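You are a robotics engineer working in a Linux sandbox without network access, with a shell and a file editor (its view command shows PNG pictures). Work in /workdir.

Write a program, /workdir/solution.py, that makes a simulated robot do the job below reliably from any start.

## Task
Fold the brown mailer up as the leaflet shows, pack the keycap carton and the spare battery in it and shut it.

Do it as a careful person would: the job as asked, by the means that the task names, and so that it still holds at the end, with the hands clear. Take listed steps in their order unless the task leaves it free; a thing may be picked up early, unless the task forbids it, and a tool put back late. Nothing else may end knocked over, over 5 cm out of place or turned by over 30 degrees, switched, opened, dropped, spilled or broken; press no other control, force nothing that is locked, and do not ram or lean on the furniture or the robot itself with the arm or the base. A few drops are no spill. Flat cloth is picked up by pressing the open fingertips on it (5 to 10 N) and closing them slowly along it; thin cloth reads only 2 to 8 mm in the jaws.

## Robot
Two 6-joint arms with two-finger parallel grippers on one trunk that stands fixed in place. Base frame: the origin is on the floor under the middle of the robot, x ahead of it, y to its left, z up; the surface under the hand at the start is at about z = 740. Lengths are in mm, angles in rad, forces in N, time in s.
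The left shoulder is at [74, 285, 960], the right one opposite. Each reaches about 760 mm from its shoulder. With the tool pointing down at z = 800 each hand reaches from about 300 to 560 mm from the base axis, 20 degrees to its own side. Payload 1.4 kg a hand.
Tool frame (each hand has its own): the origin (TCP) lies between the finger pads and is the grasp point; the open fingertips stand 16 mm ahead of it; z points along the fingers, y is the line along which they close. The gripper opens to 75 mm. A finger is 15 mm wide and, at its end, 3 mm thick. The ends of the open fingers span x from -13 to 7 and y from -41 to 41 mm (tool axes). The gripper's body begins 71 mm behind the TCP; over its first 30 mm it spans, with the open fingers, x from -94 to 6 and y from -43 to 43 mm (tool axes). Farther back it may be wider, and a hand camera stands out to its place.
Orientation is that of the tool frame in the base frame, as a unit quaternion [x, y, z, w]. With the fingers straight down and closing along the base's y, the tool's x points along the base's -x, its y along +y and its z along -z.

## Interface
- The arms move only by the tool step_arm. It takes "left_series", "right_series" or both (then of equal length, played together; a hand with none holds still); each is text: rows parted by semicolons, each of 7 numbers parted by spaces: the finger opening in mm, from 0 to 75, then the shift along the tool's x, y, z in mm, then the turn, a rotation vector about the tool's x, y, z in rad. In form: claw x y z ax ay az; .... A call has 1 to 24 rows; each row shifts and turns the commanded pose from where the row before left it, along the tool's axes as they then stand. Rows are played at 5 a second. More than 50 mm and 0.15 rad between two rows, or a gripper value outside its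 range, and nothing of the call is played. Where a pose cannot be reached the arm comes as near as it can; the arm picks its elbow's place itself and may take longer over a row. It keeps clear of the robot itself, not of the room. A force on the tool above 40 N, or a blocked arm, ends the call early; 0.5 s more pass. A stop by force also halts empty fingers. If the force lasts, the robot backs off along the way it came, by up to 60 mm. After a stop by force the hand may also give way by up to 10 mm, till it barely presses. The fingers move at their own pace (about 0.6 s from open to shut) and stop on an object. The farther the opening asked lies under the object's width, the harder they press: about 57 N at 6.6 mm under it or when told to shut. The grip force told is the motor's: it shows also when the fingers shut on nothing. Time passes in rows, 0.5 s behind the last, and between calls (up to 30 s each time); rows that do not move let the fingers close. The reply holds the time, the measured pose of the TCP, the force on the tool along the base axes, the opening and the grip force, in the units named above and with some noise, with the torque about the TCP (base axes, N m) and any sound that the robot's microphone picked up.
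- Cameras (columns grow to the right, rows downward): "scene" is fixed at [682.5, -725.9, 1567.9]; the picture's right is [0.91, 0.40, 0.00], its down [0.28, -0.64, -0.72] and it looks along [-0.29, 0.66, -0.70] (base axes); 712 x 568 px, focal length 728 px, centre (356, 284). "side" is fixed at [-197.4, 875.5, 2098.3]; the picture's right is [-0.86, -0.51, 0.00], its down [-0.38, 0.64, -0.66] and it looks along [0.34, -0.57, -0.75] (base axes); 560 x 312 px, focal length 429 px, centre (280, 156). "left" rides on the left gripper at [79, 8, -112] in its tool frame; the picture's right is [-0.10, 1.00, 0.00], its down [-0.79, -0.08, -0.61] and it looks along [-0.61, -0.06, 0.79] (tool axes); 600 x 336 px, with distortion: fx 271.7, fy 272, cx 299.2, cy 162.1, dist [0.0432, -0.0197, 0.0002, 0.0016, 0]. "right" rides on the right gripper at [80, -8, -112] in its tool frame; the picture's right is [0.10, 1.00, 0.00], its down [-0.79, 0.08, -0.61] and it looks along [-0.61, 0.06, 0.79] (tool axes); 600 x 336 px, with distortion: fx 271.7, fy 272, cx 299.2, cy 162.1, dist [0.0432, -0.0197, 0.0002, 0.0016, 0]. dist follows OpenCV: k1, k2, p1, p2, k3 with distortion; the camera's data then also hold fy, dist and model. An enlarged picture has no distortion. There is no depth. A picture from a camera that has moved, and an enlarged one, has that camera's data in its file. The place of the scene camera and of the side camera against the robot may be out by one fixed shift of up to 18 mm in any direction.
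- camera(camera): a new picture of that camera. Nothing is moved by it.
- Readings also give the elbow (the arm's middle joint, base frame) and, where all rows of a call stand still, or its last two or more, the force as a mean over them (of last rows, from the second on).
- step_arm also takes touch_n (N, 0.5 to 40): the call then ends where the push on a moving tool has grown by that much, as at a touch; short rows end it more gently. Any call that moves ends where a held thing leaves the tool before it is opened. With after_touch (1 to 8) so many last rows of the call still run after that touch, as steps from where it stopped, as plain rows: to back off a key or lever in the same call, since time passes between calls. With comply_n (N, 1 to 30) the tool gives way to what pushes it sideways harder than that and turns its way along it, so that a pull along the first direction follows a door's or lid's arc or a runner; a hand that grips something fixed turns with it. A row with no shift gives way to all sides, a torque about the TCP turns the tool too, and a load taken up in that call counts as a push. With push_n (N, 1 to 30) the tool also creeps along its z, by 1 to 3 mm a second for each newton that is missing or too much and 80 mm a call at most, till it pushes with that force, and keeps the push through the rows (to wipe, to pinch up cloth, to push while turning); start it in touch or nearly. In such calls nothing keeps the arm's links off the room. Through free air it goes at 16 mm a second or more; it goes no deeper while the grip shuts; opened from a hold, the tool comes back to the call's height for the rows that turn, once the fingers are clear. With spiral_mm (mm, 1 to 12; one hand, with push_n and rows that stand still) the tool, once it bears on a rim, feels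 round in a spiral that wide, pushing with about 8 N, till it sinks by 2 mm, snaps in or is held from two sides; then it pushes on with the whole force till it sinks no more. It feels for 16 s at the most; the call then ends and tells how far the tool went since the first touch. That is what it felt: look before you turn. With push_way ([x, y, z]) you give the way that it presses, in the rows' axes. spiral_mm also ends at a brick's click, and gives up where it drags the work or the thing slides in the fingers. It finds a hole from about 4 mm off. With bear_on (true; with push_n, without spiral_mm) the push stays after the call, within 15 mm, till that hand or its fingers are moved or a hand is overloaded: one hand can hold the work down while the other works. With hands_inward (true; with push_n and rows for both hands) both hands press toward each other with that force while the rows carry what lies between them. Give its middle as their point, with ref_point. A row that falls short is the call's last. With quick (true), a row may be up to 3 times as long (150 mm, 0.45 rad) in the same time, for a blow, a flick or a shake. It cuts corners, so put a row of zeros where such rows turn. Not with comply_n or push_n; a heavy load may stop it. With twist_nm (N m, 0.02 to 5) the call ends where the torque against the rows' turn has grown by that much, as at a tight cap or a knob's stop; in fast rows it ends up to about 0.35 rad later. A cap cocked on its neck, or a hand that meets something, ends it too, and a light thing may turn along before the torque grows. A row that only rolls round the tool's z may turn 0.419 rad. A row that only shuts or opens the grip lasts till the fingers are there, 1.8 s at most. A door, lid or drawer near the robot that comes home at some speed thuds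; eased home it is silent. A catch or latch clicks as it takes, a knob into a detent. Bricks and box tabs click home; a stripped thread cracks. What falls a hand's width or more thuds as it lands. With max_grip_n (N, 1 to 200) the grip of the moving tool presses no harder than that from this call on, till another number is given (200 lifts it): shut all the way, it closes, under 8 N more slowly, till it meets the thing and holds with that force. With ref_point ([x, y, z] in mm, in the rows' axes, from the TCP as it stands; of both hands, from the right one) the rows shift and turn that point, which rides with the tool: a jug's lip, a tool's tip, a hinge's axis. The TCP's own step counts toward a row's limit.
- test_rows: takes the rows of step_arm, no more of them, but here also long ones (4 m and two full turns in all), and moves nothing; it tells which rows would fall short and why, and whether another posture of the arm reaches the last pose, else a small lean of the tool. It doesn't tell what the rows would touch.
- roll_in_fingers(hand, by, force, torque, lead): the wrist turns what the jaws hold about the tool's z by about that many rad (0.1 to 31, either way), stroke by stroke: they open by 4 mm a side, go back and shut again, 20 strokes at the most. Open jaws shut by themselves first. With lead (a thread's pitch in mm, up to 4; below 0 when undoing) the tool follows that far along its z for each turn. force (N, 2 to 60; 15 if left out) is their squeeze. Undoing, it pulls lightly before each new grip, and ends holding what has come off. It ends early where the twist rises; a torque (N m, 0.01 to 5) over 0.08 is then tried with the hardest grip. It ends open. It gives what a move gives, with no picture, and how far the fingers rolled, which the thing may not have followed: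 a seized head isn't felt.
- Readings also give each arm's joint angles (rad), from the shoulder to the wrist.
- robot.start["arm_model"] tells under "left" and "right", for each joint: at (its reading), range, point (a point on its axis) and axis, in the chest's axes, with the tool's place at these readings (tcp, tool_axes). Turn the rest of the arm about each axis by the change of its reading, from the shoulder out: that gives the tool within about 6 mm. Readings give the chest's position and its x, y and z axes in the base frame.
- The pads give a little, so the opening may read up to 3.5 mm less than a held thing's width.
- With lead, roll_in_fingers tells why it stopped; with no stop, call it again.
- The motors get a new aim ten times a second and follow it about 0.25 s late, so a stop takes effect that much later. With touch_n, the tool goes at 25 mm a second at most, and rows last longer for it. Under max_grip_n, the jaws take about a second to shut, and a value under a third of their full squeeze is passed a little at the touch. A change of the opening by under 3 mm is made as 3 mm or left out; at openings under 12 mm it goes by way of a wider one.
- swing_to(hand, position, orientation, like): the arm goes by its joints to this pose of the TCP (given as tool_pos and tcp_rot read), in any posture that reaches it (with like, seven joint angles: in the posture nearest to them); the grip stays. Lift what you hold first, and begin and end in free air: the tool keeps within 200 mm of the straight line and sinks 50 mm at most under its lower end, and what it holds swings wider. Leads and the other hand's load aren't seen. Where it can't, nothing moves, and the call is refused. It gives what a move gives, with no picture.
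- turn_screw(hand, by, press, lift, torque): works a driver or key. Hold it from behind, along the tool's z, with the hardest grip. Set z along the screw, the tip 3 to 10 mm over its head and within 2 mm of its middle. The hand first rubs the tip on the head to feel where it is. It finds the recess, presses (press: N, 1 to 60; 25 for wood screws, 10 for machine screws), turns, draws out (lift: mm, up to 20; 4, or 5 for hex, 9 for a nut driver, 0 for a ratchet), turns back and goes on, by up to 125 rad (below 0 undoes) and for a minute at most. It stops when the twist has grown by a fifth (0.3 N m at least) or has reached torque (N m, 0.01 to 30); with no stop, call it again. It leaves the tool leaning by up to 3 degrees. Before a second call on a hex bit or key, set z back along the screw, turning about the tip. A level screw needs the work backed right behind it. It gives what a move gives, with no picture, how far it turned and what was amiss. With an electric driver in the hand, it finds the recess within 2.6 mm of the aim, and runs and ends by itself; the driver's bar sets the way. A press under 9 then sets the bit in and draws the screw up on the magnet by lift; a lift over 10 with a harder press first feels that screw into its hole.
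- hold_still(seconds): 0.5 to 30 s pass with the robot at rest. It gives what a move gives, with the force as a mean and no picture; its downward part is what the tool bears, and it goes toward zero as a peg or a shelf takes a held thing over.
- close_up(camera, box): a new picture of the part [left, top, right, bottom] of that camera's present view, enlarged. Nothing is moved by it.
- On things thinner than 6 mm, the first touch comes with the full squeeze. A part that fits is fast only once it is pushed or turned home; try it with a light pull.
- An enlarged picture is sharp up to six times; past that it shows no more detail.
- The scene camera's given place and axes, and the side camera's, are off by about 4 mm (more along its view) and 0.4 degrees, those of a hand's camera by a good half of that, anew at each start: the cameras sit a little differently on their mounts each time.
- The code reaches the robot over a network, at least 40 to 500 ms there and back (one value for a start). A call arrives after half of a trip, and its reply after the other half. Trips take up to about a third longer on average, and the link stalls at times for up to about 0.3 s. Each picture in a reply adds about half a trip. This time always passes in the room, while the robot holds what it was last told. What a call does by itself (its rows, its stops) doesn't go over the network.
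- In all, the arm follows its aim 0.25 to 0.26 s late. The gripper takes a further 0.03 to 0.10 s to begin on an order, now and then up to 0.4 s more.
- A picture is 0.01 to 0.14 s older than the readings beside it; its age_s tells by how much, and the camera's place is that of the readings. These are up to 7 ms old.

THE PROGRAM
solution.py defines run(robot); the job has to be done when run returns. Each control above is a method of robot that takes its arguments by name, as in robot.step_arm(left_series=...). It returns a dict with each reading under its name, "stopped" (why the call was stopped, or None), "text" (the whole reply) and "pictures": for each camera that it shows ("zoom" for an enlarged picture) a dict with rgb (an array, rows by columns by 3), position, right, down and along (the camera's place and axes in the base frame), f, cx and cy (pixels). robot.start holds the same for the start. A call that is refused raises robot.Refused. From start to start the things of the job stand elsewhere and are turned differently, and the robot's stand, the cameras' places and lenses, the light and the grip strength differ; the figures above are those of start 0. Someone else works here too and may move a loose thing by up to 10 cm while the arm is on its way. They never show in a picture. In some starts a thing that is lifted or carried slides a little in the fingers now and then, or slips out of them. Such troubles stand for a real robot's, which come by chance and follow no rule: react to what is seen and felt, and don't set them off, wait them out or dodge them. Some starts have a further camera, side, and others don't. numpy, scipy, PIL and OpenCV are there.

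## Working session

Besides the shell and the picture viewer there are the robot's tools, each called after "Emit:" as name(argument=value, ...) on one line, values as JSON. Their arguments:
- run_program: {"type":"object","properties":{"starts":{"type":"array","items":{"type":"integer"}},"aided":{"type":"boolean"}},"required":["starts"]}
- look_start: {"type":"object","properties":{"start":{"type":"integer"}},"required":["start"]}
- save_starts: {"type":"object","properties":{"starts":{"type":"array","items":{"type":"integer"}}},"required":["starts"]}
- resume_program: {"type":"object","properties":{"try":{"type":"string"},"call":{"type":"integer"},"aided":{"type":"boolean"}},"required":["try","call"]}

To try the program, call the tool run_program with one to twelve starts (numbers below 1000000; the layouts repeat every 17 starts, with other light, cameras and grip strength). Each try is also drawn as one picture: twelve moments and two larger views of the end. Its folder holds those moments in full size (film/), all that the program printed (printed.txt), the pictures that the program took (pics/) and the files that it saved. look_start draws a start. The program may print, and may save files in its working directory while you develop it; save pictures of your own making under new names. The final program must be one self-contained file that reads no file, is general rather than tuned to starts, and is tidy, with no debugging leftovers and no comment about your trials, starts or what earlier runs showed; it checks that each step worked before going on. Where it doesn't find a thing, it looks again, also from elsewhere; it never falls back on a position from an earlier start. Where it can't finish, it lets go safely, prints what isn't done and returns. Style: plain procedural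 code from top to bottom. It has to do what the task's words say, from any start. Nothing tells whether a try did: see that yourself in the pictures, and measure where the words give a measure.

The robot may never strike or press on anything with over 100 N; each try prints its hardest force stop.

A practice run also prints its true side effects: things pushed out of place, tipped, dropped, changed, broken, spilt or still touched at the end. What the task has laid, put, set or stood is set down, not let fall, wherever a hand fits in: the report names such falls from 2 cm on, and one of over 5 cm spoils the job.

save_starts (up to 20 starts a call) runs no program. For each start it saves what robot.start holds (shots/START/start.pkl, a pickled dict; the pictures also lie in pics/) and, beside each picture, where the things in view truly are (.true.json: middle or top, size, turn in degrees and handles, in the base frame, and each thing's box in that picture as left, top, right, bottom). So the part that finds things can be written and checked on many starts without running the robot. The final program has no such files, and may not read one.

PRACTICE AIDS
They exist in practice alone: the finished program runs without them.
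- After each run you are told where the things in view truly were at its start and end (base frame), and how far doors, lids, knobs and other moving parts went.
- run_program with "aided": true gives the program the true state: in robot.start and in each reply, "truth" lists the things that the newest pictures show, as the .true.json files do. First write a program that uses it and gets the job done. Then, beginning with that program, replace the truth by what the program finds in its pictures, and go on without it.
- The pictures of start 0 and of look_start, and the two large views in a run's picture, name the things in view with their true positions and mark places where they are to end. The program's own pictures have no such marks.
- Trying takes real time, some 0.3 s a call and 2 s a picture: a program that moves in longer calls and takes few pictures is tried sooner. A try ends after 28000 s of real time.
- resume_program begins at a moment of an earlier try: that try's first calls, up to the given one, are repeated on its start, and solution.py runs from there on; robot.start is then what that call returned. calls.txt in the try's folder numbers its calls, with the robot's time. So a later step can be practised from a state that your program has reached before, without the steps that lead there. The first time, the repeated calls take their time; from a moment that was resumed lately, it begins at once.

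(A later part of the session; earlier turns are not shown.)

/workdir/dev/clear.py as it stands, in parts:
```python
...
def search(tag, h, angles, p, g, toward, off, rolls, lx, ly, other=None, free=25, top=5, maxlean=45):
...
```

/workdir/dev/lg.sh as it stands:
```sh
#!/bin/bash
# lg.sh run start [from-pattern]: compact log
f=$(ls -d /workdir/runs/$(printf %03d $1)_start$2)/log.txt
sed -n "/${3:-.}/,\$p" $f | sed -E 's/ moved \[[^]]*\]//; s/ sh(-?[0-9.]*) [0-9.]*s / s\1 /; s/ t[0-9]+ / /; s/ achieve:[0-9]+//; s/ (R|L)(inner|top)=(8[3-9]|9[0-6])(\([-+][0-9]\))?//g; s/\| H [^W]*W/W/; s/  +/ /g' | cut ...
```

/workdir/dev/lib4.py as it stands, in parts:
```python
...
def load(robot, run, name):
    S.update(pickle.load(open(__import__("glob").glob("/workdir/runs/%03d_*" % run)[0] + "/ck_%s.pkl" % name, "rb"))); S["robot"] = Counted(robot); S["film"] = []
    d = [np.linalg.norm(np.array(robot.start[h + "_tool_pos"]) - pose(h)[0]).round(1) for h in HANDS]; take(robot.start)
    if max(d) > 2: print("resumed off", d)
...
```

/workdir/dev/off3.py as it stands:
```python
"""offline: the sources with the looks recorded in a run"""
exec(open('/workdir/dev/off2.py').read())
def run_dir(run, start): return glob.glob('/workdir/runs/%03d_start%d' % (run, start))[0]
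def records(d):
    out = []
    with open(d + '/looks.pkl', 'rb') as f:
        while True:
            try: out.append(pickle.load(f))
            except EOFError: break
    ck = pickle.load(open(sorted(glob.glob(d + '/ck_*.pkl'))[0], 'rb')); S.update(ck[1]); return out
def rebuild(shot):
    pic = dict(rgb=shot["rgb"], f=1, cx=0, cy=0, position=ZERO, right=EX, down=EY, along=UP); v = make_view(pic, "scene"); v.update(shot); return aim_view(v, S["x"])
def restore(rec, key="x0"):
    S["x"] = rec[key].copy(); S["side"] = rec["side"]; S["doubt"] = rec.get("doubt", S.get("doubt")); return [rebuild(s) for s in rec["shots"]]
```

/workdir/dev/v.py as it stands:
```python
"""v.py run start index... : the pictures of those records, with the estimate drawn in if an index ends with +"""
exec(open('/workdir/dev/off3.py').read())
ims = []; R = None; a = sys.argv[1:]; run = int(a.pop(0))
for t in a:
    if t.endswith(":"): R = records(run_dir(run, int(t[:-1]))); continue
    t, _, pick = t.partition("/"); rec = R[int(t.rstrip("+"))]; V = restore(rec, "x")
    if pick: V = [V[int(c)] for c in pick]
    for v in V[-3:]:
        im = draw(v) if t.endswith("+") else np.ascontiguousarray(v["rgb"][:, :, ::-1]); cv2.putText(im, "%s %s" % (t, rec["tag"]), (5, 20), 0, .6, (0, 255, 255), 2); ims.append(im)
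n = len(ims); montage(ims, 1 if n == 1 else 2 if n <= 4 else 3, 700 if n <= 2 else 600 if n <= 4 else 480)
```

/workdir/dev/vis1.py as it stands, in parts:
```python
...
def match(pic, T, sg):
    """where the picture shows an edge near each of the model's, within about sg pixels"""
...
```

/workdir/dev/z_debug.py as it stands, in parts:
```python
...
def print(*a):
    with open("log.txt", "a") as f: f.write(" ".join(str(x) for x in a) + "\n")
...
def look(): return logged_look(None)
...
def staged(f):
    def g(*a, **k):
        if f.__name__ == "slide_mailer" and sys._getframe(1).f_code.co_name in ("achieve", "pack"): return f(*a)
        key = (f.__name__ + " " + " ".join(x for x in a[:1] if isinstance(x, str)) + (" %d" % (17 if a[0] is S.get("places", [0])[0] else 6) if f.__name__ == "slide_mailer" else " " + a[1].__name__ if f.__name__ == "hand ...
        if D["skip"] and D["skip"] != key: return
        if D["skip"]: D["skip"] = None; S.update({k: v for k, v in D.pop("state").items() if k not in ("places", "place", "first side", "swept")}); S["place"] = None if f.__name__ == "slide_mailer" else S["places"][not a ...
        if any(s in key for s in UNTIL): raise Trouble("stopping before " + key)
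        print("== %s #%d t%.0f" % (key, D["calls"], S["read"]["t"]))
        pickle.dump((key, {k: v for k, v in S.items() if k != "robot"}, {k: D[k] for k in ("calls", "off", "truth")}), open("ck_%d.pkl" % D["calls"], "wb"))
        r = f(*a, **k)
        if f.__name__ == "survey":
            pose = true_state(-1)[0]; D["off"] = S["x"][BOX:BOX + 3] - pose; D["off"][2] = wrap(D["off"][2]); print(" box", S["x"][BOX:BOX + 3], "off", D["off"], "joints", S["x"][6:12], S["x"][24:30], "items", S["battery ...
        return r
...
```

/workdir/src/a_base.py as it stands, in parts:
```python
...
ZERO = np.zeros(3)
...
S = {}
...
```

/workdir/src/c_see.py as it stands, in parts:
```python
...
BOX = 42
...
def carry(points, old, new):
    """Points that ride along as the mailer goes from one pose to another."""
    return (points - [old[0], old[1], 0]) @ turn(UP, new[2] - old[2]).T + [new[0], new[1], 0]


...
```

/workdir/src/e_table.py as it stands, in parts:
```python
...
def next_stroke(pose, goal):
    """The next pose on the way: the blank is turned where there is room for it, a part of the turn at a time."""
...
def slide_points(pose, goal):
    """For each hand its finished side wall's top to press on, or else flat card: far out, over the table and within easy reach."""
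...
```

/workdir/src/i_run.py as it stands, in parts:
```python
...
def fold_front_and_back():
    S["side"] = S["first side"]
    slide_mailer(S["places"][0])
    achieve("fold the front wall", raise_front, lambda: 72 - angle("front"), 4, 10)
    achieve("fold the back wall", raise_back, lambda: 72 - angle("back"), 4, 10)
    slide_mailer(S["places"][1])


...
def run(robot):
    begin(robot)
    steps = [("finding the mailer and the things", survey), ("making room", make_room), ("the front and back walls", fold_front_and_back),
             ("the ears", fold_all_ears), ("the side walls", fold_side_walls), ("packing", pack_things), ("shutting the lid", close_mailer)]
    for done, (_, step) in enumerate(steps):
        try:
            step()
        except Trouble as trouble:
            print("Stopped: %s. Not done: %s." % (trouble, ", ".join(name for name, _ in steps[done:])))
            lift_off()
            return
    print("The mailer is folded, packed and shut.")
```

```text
truly, parts that move: brown mailer tuck flap turns from 90 (shut) to 0 (open) degrees: -0 at the start, -1.1 to 123.8 on the way, 88.1 at the end; brown mailer lid turns from 90 (shut) to 0 (open) degrees: -0 at the start, -44.4 to 91.5 on the way, 91.5 at the end; brown mailer left lid wing turns from 90 (shut) to 0 (open) degrees: 0 at the start, -0.1 to 159.5 on the way, 90.3 at the end; brown mailer right lid wing turns from 90 (shut) to 0 (open) degrees: 0 at the start, -0.1 to 159 on the way, 90.3 at the end; brown mailer back wall turns from 90 (shut) to 0 (open) degrees: -0 at the start, -0.1 to 145.9 on the way, 91 at the end; brown mailer left back ear turns from 90 (shut) to 0 (open) degrees: 0 at the start, -26.3 to 162 on the way, 89.5 at the end; brown mailer right back ear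 turns from 90 (shut) to 0 (open) degrees: 0 at the start, -26.3 to 155 on the way, 89.5 at the end; brown mailer left outer wall turns from 90 (shut) to 0 (open) degrees: -0 at the start, -0.2 to 90.5 on the way, 89.5 at the end

start 23: the program ran to its end; ended at 686 s after 386 calls; force stops 0; side effects: none; picture: runs/094_start23/film.png
truly, at the start (base frame, mm): brown mailer middle [442.0, -81.0, 741.0], turned -104.0 degrees; keycap carton middle [518.0, -314.0, 748.0], turned -151.0 degrees; brown mailer inside top [446.0, -82.0, 743.0], turned -104.0 degrees; spare battery middle [382.0, 221.0, 749.0], turned -62.0 degrees; brown mailer left front ear middle [388.0, 45.0, 741.0], turned to -0.0 degrees (shut 90.0, open 0.0); brown mailer left wall top middle [479.0, 68.0, 741.0], turned to 0.0 degrees (shut 90.0, open 0.0); brown mailer left inner wall middle [487.0, 100.0, 741.0], turned to 0.0 degrees (shut 90.0, open 0.0); brown mailer left outer wall middle [471.0, 35.0, 741.0], turned to -0.0 degrees (shut 90.0, open 0.0); brown mailer front wall middle [360.0, -60.0, 741.0], turned to 0.0 degrees (shut 90.0, open 0.0); brown mailer left back ear middle [549.0, 5.0, 741.0], turned to 0.0 degrees (shut 90.0, open 0.0); brown mailer right front ear middle [335.0, -166.0, 741.0], turned to -0.0 degrees (shut 90.0, open 0.0); brown mailer back wall middle [524.0, -101.0, 741.0], turned to -0.0 degrees (shut 90.0, open 0.0); brown mailer right inner wall middle [397.0, -261.0, 741.0], turned to 0.0 degrees (shut 90.0, open 0.0); brown mailer right outer wall middle [413.0, -196.0, 741.0], turned to -0.0 degrees (shut 90.0, open 0.0); brown mailer left lid wing middle [629.0, -25.0, 741.0], turned to 0.0 degrees (shut 90.0, open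 0.0); brown mailer right wall top middle [405.0, -229.0, 741.0], turned to 0.0 degrees (shut 90.0, open 0.0)
truly, at the end (base frame, mm): brown mailer middle [365.0, -1.0, 741.0], turned -95.0 degrees; keycap carton middle [367.0, -21.0, 751.0], turned -96.0 degrees; brown mailer inside top [369.0, -1.0, 743.0], turned -95.0 degrees; spare battery middle [375.0, 49.0, 752.0], turned -3.0 degrees; brown mailer left wall top middle [373.0, 84.0, 803.0], turned to 86.7 degrees (shut 90.0, open 0.0); brown mailer right wall top middle [358.0, -86.0, 802.0], turned to 90.6 degrees (shut 90.0, open 0.0); brown mailer left lid wing middle [374.0, 75.0, 778.0], turned to 90.7 degrees (shut 90.0, open 0.0); brown mailer right lid wing middle [360.0, -78.0, 778.0], turned to 90.2 degrees (shut 90.0, open 0.0); brown mailer right outer wall middle [357.0, -89.0, 772.0], turned to 89.5 degrees (shut 90.0, open 0.0); brown mailer left front ear middle [343.0, 86.0, 771.0], turned to 89.5 degrees (shut 90.0, open 0.0); brown mailer left outer wall middle [373.0, 87.0, 772.0], turned to 89.6 degrees (shut 90.0, open 0.0); brown mailer left inner wall middle [373.0, 80.0, 773.0], turned to 92.6 degrees (shut 90.0, open 0.0); brown mailer right inner wall middle [358.0, -82.0, 772.0], turned to 88.8 degrees (shut 90.0, open 0.0); brown mailer right front ear middle [327.0, -83.0, 771.0], turned to 89.5 degrees (shut 90.0, open 0.0); brown mailer right back ear middle [387.0, -88.0, 770.0], turned to 89.5 degrees (shut 90.0, open 0.0); brown mailer left back ear middle [403.0, 81.0, 770.0], turned to 89.5 degrees (shut 90.0, open 0.0)
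truly, parts that move: brown mailer left front ear turns from 90 (shut) to 0 (open) degrees: -0 at the start, -24.9 to 160 on the way, 89.5 at the end; brown mailer left wall top turns from 90 (shut) to 0 (open) degrees: 0 at the start, -0.3 to 99.1 on the way, 86.7 at the end; brown mailer left inner wall turns from 90 (shut) to 0 (open) degrees: 0 at the start, -0.5 to 112.7 on the way, 92.6 at the end; brown mailer left outer wall turns from 90 (shut) to 0 (open) degrees: -0 at the start, -0.1 to 90.4 on the way, 89.6 at the end; brown mailer front wall turns from 90 (shut) to 0 (open) degrees: 0 at the start, 0 to 145.4 on the way, 89.4 at the end; brown mailer left back ear turns from 90 (shut) to 0 (open) degrees: 0 at the start, -31.5 to 158.7 on the way, 89.5 at the end; brown mailer right front ear turns from 90 (shut) to 0 (open) degrees: -0 at the start, -24.9 to 169.5 on the way, 89.5 at the end; brown mailer back wall turns from 90 (shut) to 0 (open) degrees: -0 at the start, -0 to 147.9 on the way, 91.1 at the end

start 24: the program ran to its end; ended at 902 s after 437 calls; force stops 3, the hardest at 40 N; side effects: none; picture: runs/094_start24/film.png
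truly, at the start (base frame, mm): brown mailer middle [460.0, 38.0, 741.0], turned -42.0 degrees; keycap carton middle [408.0, -300.0, 748.0], turned -119.0 degrees; brown mailer inside top [462.0, 41.0, 743.0], turned -42.0 degrees; spare battery middle [399.0, 402.0, 749.0], turned 17.0 degrees; brown mailer left inner wall middle [322.0, 163.0, 741.0], turned to 0.0 degrees (shut 90.0, open 0.0); brown mailer left wall top middle [347.0, 141.0, 741.0], turned to 0.0 degrees (shut 90.0, open 0.0); brown mailer left outer wall middle [372.0, 118.0, 741.0], turned to -0.0 degrees (shut 90.0, open 0.0); brown mailer left front ear middle [323.0, 50.0, 741.0], turned to -0.0 degrees (shut 90.0, open 0.0); brown mailer left back ear middle [435.0, 172.0, 741.0], turned to 0.0 degrees (shut 90.0, open 0.0); brown mailer front wall middle [403.0, -24.0, 741.0], turned to 0.0 degrees (shut 90.0, open 0.0); brown mailer left lid wing middle [499.0, 229.0, 741.0], turned to 0.0 degrees (shut 90.0, open 0.0); brown mailer back wall middle [517.0, 100.0, 741.0], turned to -0.0 degrees (shut 90.0, open 0.0); brown mailer lid middle [572.0, 162.0, 741.0], turned to -0.0 degrees (shut 90.0, open 0.0); brown mailer right front ear middle [484.0, -97.0, 741.0], turned to -0.0 degrees (shut 90.0, open 0.0); brown mailer right outer wall middle [548.0, -42.0, 741.0], turned to -0.0 degrees (shut 90.0, open 0.0); brown mailer right back ear middle [596.0, 26.0, 741.0], turned to 0.0 degrees (shut 90.0, open 0.0)
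truly, at the end (base frame, mm): brown mailer middle [378.0, 2.0, 741.0], turned -93.0 degrees; keycap carton middle [381.0, -13.0, 751.0], turned -93.0 degrees; brown mailer inside top [382.0, 2.0, 743.0], turned -93.0 degrees; spare battery middle [384.0, 55.0, 752.0], turned -3.0 degrees; brown mailer left wall top middle [383.0, 87.0, 803.0], turned to 83.4 degrees (shut 90.0, open 0.0); brown mailer right wall top middle [374.0, -83.0, 803.0], turned to 90.4 degrees (shut 90.0, open 0.0); brown mailer left lid wing middle [383.0, 79.0, 778.0], turned to 89.6 degrees (shut 90.0, open 0.0); brown mailer right lid wing middle [376.0, -75.0, 778.0], turned to 90.0 degrees (shut 90.0, open 0.0); brown mailer left outer wall middle [383.0, 90.0, 772.0], turned to 89.6 degrees (shut 90.0, open 0.0); brown mailer left front ear middle [352.0, 88.0, 771.0], turned to 89.5 degrees (shut 90.0, open 0.0); brown mailer right outer wall middle [374.0, -87.0, 772.0], turned to 89.5 degrees (shut 90.0, open 0.0); brown mailer left inner wall middle [382.0, 83.0, 773.0], turned to 95.9 degrees (shut 90.0, open 0.0); brown mailer right inner wall middle [374.0, -79.0, 772.0], turned to 88.9 degrees (shut 90.0, open 0.0); brown mailer left back ear middle [412.0, 85.0, 770.0], turned to 89.5 degrees (shut 90.0, open 0.0); brown mailer lid middle [379.0, 2.0, 800.0], turned to 91.5 degrees (shut 90.0, open 0.0); brown mailer front wall middle [324.0, 5.0, 772.0], turned to 89.3 degrees (shut 90.0, open 0.0)
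truly, parts that move: brown mailer left inner wall turns from 90 (shut) to 0 (open) degrees: 0 at the start, 0 to 112.4 on the way, 95.9 at the end; brown mailer left wall top turns from 90 (shut) to 0 (open) degrees: 0 at the start, -0.2 to 98.7 on the way, 83.4 at the end; brown mailer left outer wall turns from 90 (shut) to 0 (open) degrees: -0 at the start, -0.2 to 90.4 on the way, 89.6 at the end; brown mailer left front ear turns from 90 (shut) to 0 (open) degrees: -0 at the start, -23.1 to 164.4 on the way, 89.5 at the end; brown mailer left back ear turns from 90 (shut) to 0 (open) degrees: 0 at the start, -27.9 to 154.8 on the way, 89.5 at the end; brown mailer front wall turns from 90 (shut) to 0 (open) degrees: 0 at the start, -0.7 to 144.7 on the way, 89.3 at the end; brown mailer left lid wing turns from 90 (shut) to 0 (open) degrees: 0 at the start, -0.1 to 156.2 on the way, 89.6 at the end; brown mailer back wall turns from 90 (shut) to 0 (open) degrees: -0 at the start, -0 to 146.5 on the way, 91.1 at the end

start 26: the program ran to its end; ended at 698 s after 366 calls; force stops 1, the hardest at 40 N; side effects: none; picture: runs/094_start26/film.png
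truly, at the start (base frame, mm): brown mailer middle [355.0, -53.0, 741.0], turned -68.0 degrees; keycap carton middle [447.0, -461.0, 748.0], turned 133.0 degrees; brown mailer inside top [359.0, -52.0, 743.0], turned -68.0 degrees; spare battery middle [586.0, 277.0, 749.0], turned -61.0 degrees; test card middle [80.0, 540.0, 850.0], turned 3.0 degrees; brown mailer right front ear middle [318.0, -185.0, 741.0], turned to -0.0 degrees (shut 90.0, open 0.0); brown mailer front wall middle [277.0, -84.0, 741.0], turned to 0.0 degrees (shut 90.0, open 0.0); brown mailer right outer wall middle [399.0, -164.0, 741.0], turned to -0.0 degrees (shut 90.0, open 0.0); brown mailer right wall top middle [412.0, -195.0, 741.0], turned to 0.0 degrees (shut 90.0, open 0.0); brown mailer right inner wall middle [424.0, -226.0, 741.0], turned to 0.0 degrees (shut 90.0, open 0.0); brown mailer left front ear middle [238.0, 17.0, 741.0], turned to -0.0 degrees (shut 90.0, open 0.0); brown mailer right back ear middle [473.0, -123.0, 741.0], turned to 0.0 degrees (shut 90.0, open 0.0); brown mailer back wall middle [434.0, -22.0, 741.0], turned to -0.0 degrees (shut 90.0, open 0.0); brown mailer left outer wall middle [311.0, 57.0, 741.0], turned to -0.0 degrees (shut 90.0, open 0.0); brown mailer left inner wall middle [286.0, 120.0, 741.0], turned to 0.0 degrees (shut 90.0, open 0.0); brown mailer left wall top middle [299.0, 89.0, 741.0], turned to 0.0 degrees (shut 90.0, open 0.0)
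truly, at the end (base frame, mm): brown mailer middle [362.0, 10.0, 741.0], turned -96.0 degrees; keycap carton middle [365.0, -12.0, 751.0], turned -97.0 degrees; brown mailer inside top [366.0, 10.0, 743.0], turned -96.0 degrees; spare battery middle [367.0, 62.0, 752.0], turned -5.0 degrees; brown mailer left wall top middle [372.0, 95.0, 803.0], turned to 90.1 degrees (shut 90.0, open 0.0); brown mailer right wall top middle [353.0, -74.0, 803.0], turned to 87.7 degrees (shut 90.0, open 0.0); brown mailer left lid wing middle [372.0, 87.0, 778.0], turned to 89.9 degrees (shut 90.0, open 0.0); brown mailer left outer wall middle [372.0, 98.0, 772.0], turned to 89.5 degrees (shut 90.0, open 0.0); brown mailer left front ear middle [341.0, 98.0, 771.0], turned to 89.5 degrees (shut 90.0, open 0.0); brown mailer right lid wing middle [355.0, -67.0, 778.0], turned to 89.0 degrees (shut 90.0, open 0.0); brown mailer left inner wall middle [371.0, 91.0, 773.0], turned to 89.2 degrees (shut 90.0, open 0.0); brown mailer right outer wall middle [353.0, -78.0, 772.0], turned to 89.5 degrees (shut 90.0, open 0.0); brown mailer right inner wall middle [354.0, -71.0, 773.0], turned to 91.7 degrees (shut 90.0, open 0.0); brown mailer right front ear middle [323.0, -71.0, 771.0], turned to 89.5 degrees (shut 90.0, open 0.0); brown mailer right back ear middle [383.0, -77.0, 770.0], turned to 89.5 degrees (shut 90.0, open 0.0); brown mailer left back ear middle [401.0, 92.0, 770.0], turned to 89.5 degrees (shut 90.0, open 0.0)
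truly, parts that move: brown mailer right front ear turns from 90 (shut) to 0 (open) degrees: -0 at the start, -25.6 to 167.1 on the way, 89.5 at the end; brown mailer front wall turns from 90 (shut) to 0 (open) degrees: 0 at the start, 0 to 145.6 on the way, 89.4 at the end; brown mailer right outer wall turns from 90 (shut) to 0 (open) degrees: -0 at the start, -0 to 90.5 on the way, 89.5 at the end; brown mailer right wall top turns from 90 (shut) to 0 (open) degrees: 0 at the start, -0.3 to 93 on the way, 87.7 at the end; brown mailer right inner wall turns from 90 (shut) to 0 (open) degrees: 0 at the start, 0 to 110.6 on the way, 91.7 at the end; brown mailer left front ear turns from 90 (shut) to 0 (open) degrees: -0 at the start, -25.6 to 166.9 on the way, 89.5 at the end; brown mailer right back ear turns from 90 (shut) to 0 (open) degrees: 0 at the start, -28.1 to 155.3 on the way, 89.5 at the end; brown mailer back wall turns from 90 (shut) to 0 (open) degrees: -0 at the start, -0 to 147.1 on the way, 91.1 at the end

start 27: the program ran to its end; ended at 1358 s after 739 calls; force stops 0; side effects: none; picture: runs/094_start27/film.png
truly, at the start (base frame, mm): brown mailer middle [520.0, 129.0, 741.0], turned 13.0 degrees; keycap carton middle [558.0, -89.0, 748.0], turned 154.0 degrees; brown mailer inside top [519.0, 133.0, 743.0], turned 13.0 degrees; spare battery middle [177.0, 440.0, 749.0], turned 56.0 degrees; brown mailer left lid wing middle [384.0, 270.0, 741.0], turned to 0.0 degrees (shut 90.0, open 0.0); brown mailer left back ear middle [395.0, 185.0, 741.0], turned to 0.0 degrees (shut 90.0, open 0.0); brown mailer left inner wall middle [339.0, 87.0, 741.0], turned to 0.0 degrees (shut 90.0, open 0.0); brown mailer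 left wall top middle [371.0, 94.0, 741.0], turned to 0.0 degrees (shut 90.0, open 0.0); brown mailer left outer wall middle [404.0, 102.0, 741.0], turned to -0.0 degrees (shut 90.0, open 0.0); brown mailer lid middle [481.0, 292.0, 741.0], turned to -0.0 degrees (shut 90.0, open 0.0); brown mailer tuck flap middle [463.0, 369.0, 741.0], turned to -0.0 degrees (shut 90.0, open 0.0); brown mailer back wall middle [500.0, 212.0, 741.0], turned to -0.0 degrees (shut 90.0, open 0.0); brown mailer left front ear middle [433.0, 23.0, 741.0], turned to -0.0 degrees (shut 90.0, open 0.0); brown mailer right lid wing middle [578.0, 315.0, 741.0], turned to 0.0 degrees (shut 90.0, open 0.0); brown mailer right back ear middle [606.0, 235.0, 741.0], turned to 0.0 degrees (shut 90.0, open 0.0); brown mailer front wall middle [539.0, 47.0, 741.0], turned to 0.0 degrees (shut 90.0, open 0.0)
truly, at the end (base frame, mm): brown mailer middle [318.0, 69.0, 742.0], turned -59.0 degrees; keycap carton middle [610.0, -199.0, 748.0], turned 179.0 degrees; brown mailer inside top [322.0, 71.0, 743.0], turned -59.0 degrees; spare battery middle [177.0, 440.0, 749.0], turned 56.0 degrees; brown mailer left outer wall middle [257.0, 171.0, 742.0], turned to -0.1 degrees (shut 90.0, open 0.0); brown mailer left wall top middle [240.0, 200.0, 742.0], turned to 1.3 degrees (shut 90.0, open 0.0); brown mailer right outer wall middle [379.0, -33.0, 742.0], turned to 0.0 degrees (shut 90.0, open 0.0); brown mailer left front ear middle [191.0, 120.0, 740.0], turned to -4.4 degrees (shut 90.0, open 0.0); brown mailer right wall top middle [397.0, -62.0, 742.0], turned to 0.1 degrees (shut 90.0, open 0.0); brown mailer right front ear middle [303.0, -67.0, 742.0], turned to 0.1 degrees (shut 90.0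, open 0.0); brown mailer left inner wall middle [223.0, 229.0, 743.0], turned to 1.0 degrees (shut 90.0, open 0.0); brown mailer right inner wall middle [414.0, -91.0, 742.0], turned to 0.1 degrees (shut 90.0, open 0.0); brown mailer left back ear middle [334.0, 205.0, 742.0], turned to 0.4 degrees (shut 90.0, open 0.0); brown mailer right back ear middle [445.0, 18.0, 742.0], turned to 0.1 degrees (shut 90.0, open 0.0); brown mailer front wall middle [246.0, 26.0, 742.0], turned to 1.3 degrees (shut 90.0, open 0.0); brown mailer back wall middle [391.0, 112.0, 742.0], turned to -0.0 degrees (shut 90.0, open 0.0)
truly, parts that move: brown mailer left lid wing turns from 90 (shut) to 0 (open) degrees: 0 at the start, -0.1 to 0.3 on the way, 0.1 at the end; brown mailer left back ear turns from 90 (shut) to 0 (open) degrees: 0 at the start, 0 to 0.4 on the way, 0.4 at the end; brown mailer left inner wall turns from 90 (shut) to 0 (open) degrees: 0 at the start, 0 to 1.3 on the way, 1 at the end; brown mailer left wall top turns from 90 (shut) to 0 (open) degrees: 0 at the start, -1.1 to 1.5 on the way, 1.3 at the end; brown mailer left outer wall turns from 90 (shut) to 0 (open) degrees: -0 at the start, -1.1 to 0.2 on the way, -0.1 at the end; brown mailer lid turns from 90 (shut) to 0 (open) degrees: -0 at the start, -0.1 to 0.6 on the way, 0 at the end; brown mailer tuck flap turns from 90 (shut) to 0 (open) degrees: -0 at the start, -0.1 to 0.3 on the way, 0.2 at the end; brown mailer back wall turns from 90 (shut) to 0 (open) degrees: -0 at the start, -1.1 to 0.2 on the way, -0 at the end

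start 28: the program ran to its end; ended at 726 s after 396 calls; force stops 0; side effects: none; picture: runs/094_start28/film.png
truly, at the start (base frame, mm): brown mailer middle [321.0, -63.0, 741.0], turned -106.0 degrees; keycap carton middle [354.0, -374.0, 748.0], turned 54.0 degrees; brown mailer inside top [325.0, -64.0, 743.0], turned -106.0 degrees; spare battery middle [235.0, 229.0, 749.0], turned -121.0 degrees; brown mailer left front ear middle [270.0, 64.0, 741.0], turned to -0.0 degrees (shut 90.0, open 0.0); brown mailer front wall middle [240.0, -40.0, 741.0], turned to 0.0 degrees (shut 90.0, open 0.0); brown mailer left outer wall middle [353.0, 52.0, 741.0], turned to -0.0 degrees (shut 90.0, open 0.0); brown mailer left wall top middle [362.0, 84.0, 741.0], turned to 0.0 degrees (shut 90.0, open 0.0); brown mailer left inner wall middle [371.0, 117.0, 741.0], turned to 0.0 degrees (shut 90.0, open 0.0); brown mailer left back ear middle [431.0, 20.0, 741.0], turned to 0.0 degrees (shut 90.0, open 0.0); brown mailer right inner wall middle [271.0, -242.0, 741.0], turned to 0.0 degrees (shut 90.0, open 0.0); brown mailer right wall top middle [280.0, -210.0, 741.0], turned to 0.0 degrees (shut 90.0, open 0.0); brown mailer back wall middle [403.0, -86.0, 741.0], turned to -0.0 degrees (shut 90.0, open 0.0); brown mailer right front ear middle [212.0, -145.0, 741.0], turned to -0.0 degrees (shut 90.0, open 0.0); brown mailer right outer wall middle [289.0, -177.0, 741.0], turned to -0.0 degrees (shut 90.0, open 0.0); brown mailer right back ear middle [372.0, -190.0, 741.0], turned to 0.0 degrees (shut 90.0, open 0.0)
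truly, at the end (base frame, mm): brown mailer middle [371.0, 11.0, 741.0], turned -91.0 degrees; keycap carton middle [373.0, -8.0, 751.0], turned 89.0 degrees; brown mailer inside top [375.0, 11.0, 743.0], turned -91.0 degrees; spare battery middle [373.0, 64.0, 752.0], turned -179.0 degrees; brown mailer right wall top middle [370.0, -74.0, 803.0], turned to 87.9 degrees (shut 90.0, open 0.0); brown mailer left wall top middle [372.0, 96.0, 802.0], turned to 90.9 degrees (shut 90.0, open 0.0); brown mailer left lid wing middle [373.0, 88.0, 778.0], turned to 89.0 degrees (shut 90.0, open 0.0); brown mailer right lid wing middle [371.0, -66.0, 778.0], turned to 90.6 degrees (shut 90.0, open 0.0); brown mailer right outer wall middle [370.0, -77.0, 772.0], turned to 89.5 degrees (shut 90.0, open 0.0); brown mailer left outer wall middle [372.0, 100.0, 772.0], turned to 89.5 degrees (shut 90.0, open 0.0); brown mailer left front ear middle [341.0, 96.0, 771.0], turned to 89.5 degrees (shut 90.0, open 0.0); brown mailer right inner wall middle [370.0, -70.0, 773.0], turned to 91.5 degrees (shut 90.0, open 0.0); brown mailer left inner wall middle [372.0, 92.0, 772.0], turned to 88.4 degrees (shut 90.0, open 0.0); brown mailer right front ear middle [340.0, -74.0, 771.0], turned to 89.5 degrees (shut 90.0, open 0.0); brown mailer right back ear middle [400.0, -74.0, 770.0], turned to 89.5 degrees (shut 90.0, open 0.0); brown mailer left back ear middle [401.0, 96.0, 770.0], turned to 89.5 degrees (shut 90.0, open 0.0)
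truly, parts that move: brown mailer left front ear turns from 90 (shut) to 0 (open) degrees: -0 at the start, -19.7 to 161.3 on the way, 89.5 at the end; brown mailer front wall turns from 90 (shut) to 0 (open) degrees: 0 at the start, 0 to 143.5 on the way, 89.4 at the end; brown mailer left outer wall turns from 90 (shut) to 0 (open) degrees: -0 at the start, -0 to 90.4 on the way, 89.5 at the end; brown mailer left wall top turns from 90 (shut) to 0 (open) degrees: 0 at the start, -0.2 to 99.1 on the way, 90.9 at the end; brown mailer left inner wall turns from 90 (shut) to 0 (open) degrees: 0 at the start, 0 to 111.4 on the way, 88.4 at the end; brown mailer left back ear turns from 90 (shut) to 0 (open) degrees: 0 at the start, -26.8 to 157.3 on the way, 89.5 at the end; brown mailer right inner wall turns from 90 (shut) to 0 (open) degrees: 0 at the start, 0 to 110.4 on the way, 91.5 at the end; brown mailer right wall top turns from 90 (shut) to 0 (open) degrees: 0 at the start, -0.2 to 95.1 on the way, 87.9 at the end

start 29: the program ran to its end; ended at 788 s after 423 calls; force stops 3, the hardest at 40 N; side effects: none; picture: runs/094_start29/film.png
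truly, at the start (base frame, mm): brown mailer middle [503.0, -194.0, 741.0], turned 7.0 degrees; keycap carton middle [546.0, -409.0, 748.0], turned -132.0 degrees; brown mailer inside top [503.0, -190.0, 743.0], turned 7.0 degrees; spare battery middle [499.0, 344.0, 749.0], turned 18.0 degrees; test card middle [130.0, 590.0, 850.0], turned 3.0 degrees; brown mailer left front ear middle [406.0, -290.0, 741.0], turned to -0.0 degrees (shut 90.0, open 0.0); pass stamp middle [0.0, 690.0, 889.0], turned 0.0 degrees; brown mailer left inner wall middle [319.0, -217.0, 741.0], turned to -0.0 degrees (shut 90.0, open 0.0); brown mailer left wall top middle [352.0, -213.0, 741.0], turned to -0.0 degrees (shut 90.0, open 0.0); brown mailer left outer wall middle [385.0, -209.0, 741.0], turned to -0.0 degrees (shut 90.0, open 0.0); brown mailer front wall middle [514.0, -277.0, 741.0], turned to 0.0 degrees (shut 90.0, open 0.0)
truly, at the end (base frame, mm): brown mailer middle [374.0, 5.0, 741.0], turned -93.0 degrees; keycap carton middle [376.0, -16.0, 751.0], turned -93.0 degrees; brown mailer inside top [378.0, 5.0, 743.0], turned -93.0 degrees; spare battery middle [376.0, 56.0, 752.0], turned -1.0 degrees; brown mailer right wall top middle [370.0, -80.0, 803.0], turned to 89.7 degrees (shut 90.0, open 0.0); brown mailer left wall top middle [378.0, 90.0, 803.0], turned to 88.3 degrees (shut 90.0, open 0.0); brown mailer right lid wing middle [372.0, -72.0, 778.0], turned to 90.3 degrees (shut 90.0, open 0.0); brown mailer right outer wall middle [370.0, -84.0, 772.0], turned to 89.5 degrees (shut 90.0, open 0.0); brown mailer left lid wing middle [379.0, 82.0, 778.0], turned to 89.0 degrees (shut 90.0, open 0.0); brown mailer right inner wall middle [370.0,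 -76.0, 773.0], turned to 89.6 degrees (shut 90.0, open 0.0); brown mailer right front ear middle [340.0, -79.0, 771.0], turned to 89.6 degrees (shut 90.0, open 0.0); brown mailer left front ear middle [348.0, 91.0, 771.0], turned to 89.5 degrees (shut 90.0, open 0.0); brown mailer left outer wall middle [378.0, 93.0, 772.0], turned to 89.5 degrees (shut 90.0, open 0.0); brown mailer left inner wall middle [378.0, 86.0, 773.0], turned to 91.0 degrees (shut 90.0, open 0.0); brown mailer right back ear middle [400.0, -81.0, 770.0], turned to 89.5 degrees (shut 90.0, open 0.0); brown mailer left back ear middle [408.0, 89.0, 770.0], turned to 89.5 degrees (shut 90.0, open 0.0)
truly, parts that move: brown mailer left front ear turns from 90 (shut) to 0 (open) degrees: -0 at the start, -24.2 to 161.5 on the way, 89.5 at the end; brown mailer left inner wall turns from 90 (shut) to 0 (open) degrees: -0 at the start, -0.1 to 108.9 on the way, 91 at the end; brown mailer left wall top turns from 90 (shut) to 0 (open) degrees: -0 at the start, -0.1 to 99 on the way, 88.3 at the end; brown mailer left outer wall turns from 90 (shut) to 0 (open) degrees: -0 at the start, -0.2 to 90.4 on the way, 89.5 at the end; brown mailer front wall turns from 90 (shut) to 0 (open) degrees: 0 at the start, -2.5 to 145.1 on the way, 89.4 at the end; brown mailer left back ear turns from 90 (shut) to 0 (open) degrees: 0 at the start, -27.9 to 156.4 on the way, 89.5 at the end; brown mailer back wall turns from 90 (shut) to 0 (open) degrees: -0 at the start, -0.1 to 147 on the way, 91 at the end; brown mailer left lid wing turns from 90 (shut) to 0 (open) degrees: 0 at the start, 0 to 155.6 on the way, 89 at the end

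start 32: the program ran to its end; ended at 834 s after 381 calls; force stops 0; side effects: none; picture: runs/094_start32/film.png
truly, at the start (base frame, mm): brown mailer middle [270.0, -117.0, 741.0], turned -57.0 degrees; keycap carton middle [330.0, -410.0, 748.0], turned 11.0 degrees; brown mailer inside top [273.0, -115.0, 743.0], turned -57.0 degrees; spare battery middle [424.0, 203.0, 749.0], turned -20.0 degrees; brown mailer left back ear middle [281.0, 19.0, 741.0], turned to 0.0 degrees (shut 90.0, open 0.0); brown mailer left lid wing middle [358.0, 57.0, 741.0], turned to 0.0 degrees (shut 90.0, open 0.0); brown mailer left wall top middle [188.0, 12.0, 741.0], turned to 0.0 degrees (shut 90.0, open 0.0); brown mailer left outer wall middle [206.0, -17.0, 741.0], turned to -0.0 degrees (shut 90.0, open 0.0); brown mailer left inner wall middle [170.0, 40.0, 741.0], turned to 0.0 degrees (shut 90.0, open 0.0); brown mailer right front ear middle [259.0, -253.0, 741.0], turned to -0.0 degrees (shut 90.0, open 0.0); brown mailer back wall middle [341.0, -71.0, 741.0], turned to -0.0 degrees (shut 90.0, open 0.0); brown mailer right wall top middle [352.0, -246.0, 741.0], turned to 0.0 degrees (shut 90.0, open 0.0); brown mailer right outer wall middle [334.0, -217.0, 741.0], turned to -0.0 degrees (shut 90.0, open 0.0); brown mailer right inner wall middle [370.0, -274.0, 741.0], turned to 0.0 degrees (shut 90.0, open 0.0); brown mailer lid middle [411.0, -27.0, 741.0], turned to -0.0 degrees (shut 90.0, open 0.0); brown mailer left front ear middle [141.0, -70.0, 741.0], turned to -0.0 degrees (shut 90.0, open 0.0)
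truly, at the end (base frame, mm): brown mailer middle [382.0, -1.0, 741.0], turned -89.0 degrees; keycap carton middle [385.0, -21.0, 751.0], turned 91.0 degrees; brown mailer inside top [386.0, -1.0, 743.0], turned -89.0 degrees; brown mailer right wall top middle [384.0, -87.0, 803.0], turned to 87.7 degrees (shut 90.0, open 0.0); brown mailer left wall top middle [380.0, 84.0, 802.0], turned to 90.7 degrees (shut 90.0, open 0.0); brown mailer right lid wing middle [385.0, -79.0, 778.0], turned to 89.0 degrees (shut 90.0, open 0.0); brown mailer left lid wing middle [382.0, 75.0, 778.0], turned to 90.5 degrees (shut 90.0, open 0.0); brown mailer right outer wall middle [384.0, -90.0, 772.0], turned to 89.5 degrees (shut 90.0, open 0.0); brown mailer right front ear middle [353.0, -87.0, 771.0], turned to 89.5 degrees (shut 90.0, open 0.0); brown mailer left outer wall middle [380.0, 87.0, 772.0], turned to 89.5 degrees (shut 90.0, open 0.0); brown mailer right inner wall middle [384.0, -83.0, 773.0], turned to 91.6 degrees (shut 90.0, open 0.0); brown mailer left inner wall middle [380.0, 80.0, 772.0], turned to 88.7 degrees (shut 90.0, open 0.0); brown mailer right back ear middle [413.0, -86.0, 770.0], turned to 89.5 degrees (shut 90.0, open 0.0); brown mailer left back ear middle [410.0, 84.0, 770.0], turned to 89.5 degrees (shut 90.0, open 0.0); brown mailer lid middle [382.0, -1.0, 800.0], turned to 91.5 degrees (shut 90.0, open 0.0); brown mailer front wall middle [328.0, -2.0, 772.0], turned to 89.4 degrees (shut 90.0, open 0.0)
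truly, parts that move: brown mailer left back ear turns from 90 (shut) to 0 (open) degrees: 0 at the start, -25.1 to 154.7 on the way, 89.5 at the end; brown mailer left lid wing turns from 90 (shut) to 0 (open) degrees: 0 at the start, 0 to 156.5 on the way, 90.5 at the end; brown mailer left wall top turns from 90 (shut) to 0 (open) degrees: 0 at the start, -0.2 to 99 on the way, 90.7 at the end; brown mailer left outer wall turns from 90 (shut) to 0 (open) degrees: -0 at the start, -0 to 90.4 on the way, 89.5 at the end; brown mailer left inner wall turns from 90 (shut) to 0 (open) degrees: 0 at the start, 0 to 111.6 on the way, 88.7 at the end; brown mailer right front ear turns from 90 (shut) to 0 (open) degrees: -0 at the start, -26.9 to 162.2 on the way, 89.5 at the end; brown mailer back wall turns from 90 (shut) to 0 (open) degrees: -0 at the start, -0 to 145.5 on the way, 91 at the end; brown mailer right wall top turns from 90 (shut) to 0 (open) degrees: 0 at the start, -0.4 to 92.4 on the way, 87.7 at the end
```

```bash
cd /workdir; cat > dev/an.py <<'E'
"""an.py run: retries, troubles and large estimate errors in each log"""
import sys,glob,re
for f in sorted(glob.glob('/workdir/runs/%03d_*/log.txt'%int(sys.argv[1])), key=lambda f:int(f.split('start')[1].split('/')[0])):
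    if sys.argv[2:] and f.split('start')[1].split('/')[0] in sys.argv[2:]: continue
    out=[]; stage=None; n=0; last=''
    L=open(f).read().split('\n')
    for l in L:
        if l.startswith('=='):
            if stage and n>1: out.append('%s x%d'%(stage,n))
            stage=re.sub(r' t\d+','',l[3:]).replace('achieve ','').replace('fold the ','').replace('handle ',''); n=0
        elif re.match(r' look\d+ #\d+ t\d+ (achieve|handle)',l): n+=1
        if l and not l.startswith((' ','==','done','The mailer is folded')): out.append('[%s] %s'%(stage.split('#')[-1] if stage else '',re.sub(r' \(the readings.*','',l)[:90].replace('the force on the tool passed its limit at','')))
        m=re.match(r' look(\d+) #(\d+) t\d+ (\w+).* err \[([^]]*)\](.*)',l)
        if m:
            e=[float(v) for v in m[4].split()]
            big=[x for x in re.findall(r'(\w+=-?\d+\([-+]\d+\))',m[5]) if abs(int(x.split('(')[1][:-1]))>(7 if m[3] in('achieve','handle','slide_mailer') else 15)]
            if max(abs(e[0]),abs(e[1]),2*abs(e[2]))>(4.5 if m[3] in('achieve','handle','slide_mailer') else 8) or big: out.append('look%s %s %s %s'%(m[1],m[3],e,' '.join(big)))
        m=re.match(r'\s+#\d+ (.*)',l)
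        if m and not re.search('click|held thing left|forearm leant on something, up to \d N|force on the tool passed',l): out.append(l.strip()[:110])
    if stage and n>1: out.append('%s x%d'%(stage,n))
    fin=[l for l in L if re.match(r' look\d+ #\d+ t\d+ achieve',l)]
    print(f.split('/')[-2][4:], 'OK' if any(l.startswith('The mailer is folded') for l in L) else 'FAIL', ' '.join(re.findall(r'(?:sh-?[\d.]+|(?:lid|tuck|.wing)=\S+)',fin[-1])) if fin else '', '|', ' | '.join(out))
E
python3 -W ignore dev/an.py 94 27; W=150 dev/lg.sh 94 27 | head -36
```

```text
start19 OK sh0.58 lid=91 | [51] sliding the mailer: stopped in row 8 (left hand): the force on the tool passed its limit a | #139 the left forearm leant on something, up to 10 N | #140 the left forearm leant on something, up to 10 N
start20 OK sh0.50 | ears R #157 x2
start22 OK sh0.49 | [50] sliding the mailer: stopped in row 13 (left hand): the force on the tool passed its limit 
start23 OK sh0.47 | [102] fold the back wall: the lid's edge slipped off the finger | back wall R #102 x2 | look17 lift_side_flap [-2.2, -1.4, -0.7] Rtop=31(-16)
start24 OK sh0.49 lid=92(-2) | [27] moving the carton: a finger came down on the carton | carton put_aside #27 x2 | [72] sliding the mailer: stopped in row 10 (right hand): the force on the tool passed its limit | #108 stopped in row 3 (right hand): the arm was blocked (hand on something outside); the commanded pose is now | [72] sliding the mailer: stopped in row 3 (right hand): the arm was blocked (hand on something  | [72] sliding the mailer: stopped in row 17 (right hand): the force on the tool passed its limit | [271] lock the side wall: stopped in row 2 (left hand): the force on the tool passed its limit a
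start26 OK sh0.55 | [30] sliding the mailer: stopped in row 12 (right hand): the force on the tool passed its limit
start28 OK sh0.45 | battery pack #204 x2 | [263] moving the carton: the carton is not in the fingers | carton pack #263 x2
start29 OK sh0.58 | [30] sliding the mailer: stopped in row 8 (right hand): the force on the tool passed its limit  | [30] sliding the mailer: stopped in row 8 (right hand): the force on the tool passed its limit  | [30] sliding the mailer: stopped in row 14 (right hand): the force on the tool passed its limit | look10 achieve [0.5, 0.9, -0.2] Rfe=-11(+9) | look11 slide_mailer [1.2, -0.5, 0.0] Rfe=-11(+11) | look13 achieve [1.0, 1.0, -0.0] Rfe=-11(+10) | look14 slide_mailer [2.3, 1.2, 0.0] Rfe=-11(+10) | look15 slide_mailer [0.9, 0.3, -0.2] Rfe=-11(+10) | look19 achieve [0.1, -0.2, -0.1] Rfe=90(+10) Rtop=70(-14) Rinner=109(-62) | lock the side wall R #213 x2
start32 OK sh0.53 lid=92 | #126 the left forearm leant on something, up to 10 N | #127 the left forearm leant on something, up to 10 N
== survey #0 t0
 box [514.8 129.8 13.4] off [-5.2 0.8 0.4] joints [ 0. -0.1 -0.3 0.1 -0.4 0.9] [ 0. -0.2 -0.1 -0.2 -1. -0.5] items [171.7 439. 56. ] [554. -88. 154.]
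== handle battery put_aside #27 t45
== handle carton put_aside #27 t45
 item0 #30 locate:1389 carton [552.6 -86.7 154. ] clar 0.87 err [-0.2 1.5 -0.4] z 8 tilt 0 
 item1 #46 locate:1389 carton [ 606.7 -196. -1. ] clar 0.90 err [ 1.9 2.2 -0.4] z 8 tilt 0 
 look2 #51 handle:1461 s0.72 box [515 130 13] err [0.1 0.2 0. ] 
 look3 #54 make_room:1747 s0.69 box [515 130 13] err [0.1 0.3 0. ] 
== slide_mailer 17 #54 t87
 look4 #65 slide_mailer:1001 s0.68 box [439 38 17] err [ 0.7 -1.1 0.1] Lfe=-2(+2) 
 look5 #76 slide_mailer:1001 s0.69 box [412 24 -10] err [ 1.6 -1.1 -0.3] 
 look6 #87 slide_mailer:1001 s0.68 box [380 38 -37] err [ 0.5 0.7 -0.4] 
 look7 #98 slide_mailer:1001 s0.65 box [362 49 -51] err [ 0.5 0.3 -0.4] 
 look8 #109 slide_mailer:1001 s0.67 box [334 61 -54] err [ 1.1 -0.9 0.2] 
 look9 #120 slide_mailer:1001 s0.64 box [324 69 -56] err [ 0.3 -0. -0.6] 
 look10 #131 slide_mailer:1001 s0.64 box [318 73 -57] err [ 0.6 0.1 -0. ] 
 look11 #142 slide_mailer:1001 s0.66 box [319 66 -56] err [ 0.3 -0.2 -0.5] 
 look12 #153 slide_mailer:1001 s0.68 box [314 70 -59] err [ 1. -0.1 -0.3] 
 look13 #164 slide_mailer:1001 s0.68 box [313 71 -59] err [-0.1 0.5 -0.2] 
 look14 #175 slide_mailer:1001 s0.64 box [340 58 -55] err [ 0.1 -0.1 -0.1] 
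 look15 #186 slide_mailer:1001 s0.65 box [328 64 -56] err [ 0.6 -0.1 -0.5] 
== achieve fold the front wall L #186 t330
 look16 #197 slide_mailer:1001 s0.64 box [322 69 -57] err [ 0.8 -0.4 -0.1] 
 look17 #208 slide_mailer:1001 s0.68 box [315 71 -58] err [ 0.5 -1.4 -0. ] 
 look18 #219 slide_mailer:1001 s0.66 box [317 66 -57] err [ 1.3 -0.5 -0.2] 
 look19 #230 slide_mailer:1001 s0.67 box [312 71 -59] err [ 0.9 -0.5 -0.5] 
 look20 #241 slide_mailer:1001 s0.66 box [340 58 -55] err [-0.2 0. -0.2] 
 look21 #252 slide_mailer:1001 s0.65 box [331 63 -56] err [ 1. -0.5 -0.3] 
 look22 #263 slide_mailer:1001 s0.66 box [324 68 -57] err [ 0.9 -0.5 0.1] 
 look23 #274 slide_mailer:1001 s0.66 box [315 69 -58] err [ 0.4 -0.4 -0.7] 
 look24 #285 slide_mailer:1001 s0.68 box [316 64 -58] err [ 0.2 0.6 -0.5] 
 look25 #296 slide_mailer:1001 s0.68 box [318 65 -59] err [ 1. 0.3 -0.5] 
 look26 #307 slide_mailer:1001 s0.69 box [317 66 -59] err [ 0.6 -0.1 -0.5] 
 look27 #318 slide_mailer:1001 s0.69 box [318 64 -59] err [ 0.5 -0.2 -0.1] 
fold the front wall: the right arm cannot reach
 look28 #323 s0.75 box [318 64 -59] err [ 0.3 0.3 -0.1] Lfe=-4(+3) front=1 Rfe=0 
```

```bash
cd /workdir; cat > dev/t26.py <<'E'
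import pickle, sys, glob
exec("".join(open(f).read() for f in sorted(glob.glob('/workdir/src/*.py'))))
np.set_printoptions(precision=0, suppress=True, linewidth=200)
key, st, d = pickle.load(open(sys.argv[1], 'rb')); S.update(st)
for pose in eval(sys.argv[2]):
    pose = np.array(pose, float); S["x"][BOX:BOX+3] = pose; aim = next_stroke(pose, S["places"][0]); P = slide_points(pose, aim)
    print(pose, aim, {h: (p[:2], carry(p, ZERO, pose)[:2], carry(p, ZERO, aim)[:2] - carry(p, ZERO, pose)[:2]) for h, p in P.items()})
E
python3 dev/t26.py runs/094_start27/ck_54.pkl '[(515,130,13),(439,38,17),(412,24,-10),(380,38,-37),(362,49,-51),(334,61,-54),(324,69,-56),(313,71,-59)]' | sed 's/array//g; s/[().,]//g'; python3 dev/v.py 94 27: 7/2 8/2 10/012
```

```text
[515 130  13] [422  36  13] {'left': [ 45 255] [501 389] [-93 -94] 'right': [-115  -80] [421  26] [-93 -94]}
[439  38  17] [394  37 -17] {'left': [  0 255] [364 282] [104  -1] 'right': [-50 -20] [397   4] [-57  29]}
[412  24 -10] [369  53 -48] {'left': [-65 195] [382 227] [87  5] 'right': [ -5 -30] [402  -5] [-58  41]}
[380  38 -37] [362  63 -61] {'left': [-105  180] [404 245] [64 -3] 'right': [ 60 -30] [410 -22] [-45  18]}
[362  49 -51] [355  85 -85] {'left': [-195   30] [263 219] [106  63] 'right': [90 -5] [415 -24] [-57  19]}
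[334  61 -54] [355  85 -85] {'left': [-165   30] [261 212] [109  40] 'right': [90  0] [387 -12] [-24   7]}
[324  69 -56] [355  85 -85] {'left': [-160   30] [259 218] [112  29] 'right': [85  0] [372  -1] [-9  2]}
[313  71 -59] [363  62 -59] {'left': [-105  180] [413 254] [50 -9] 'right': [190  20] [428 -82] [50 -9]}
```

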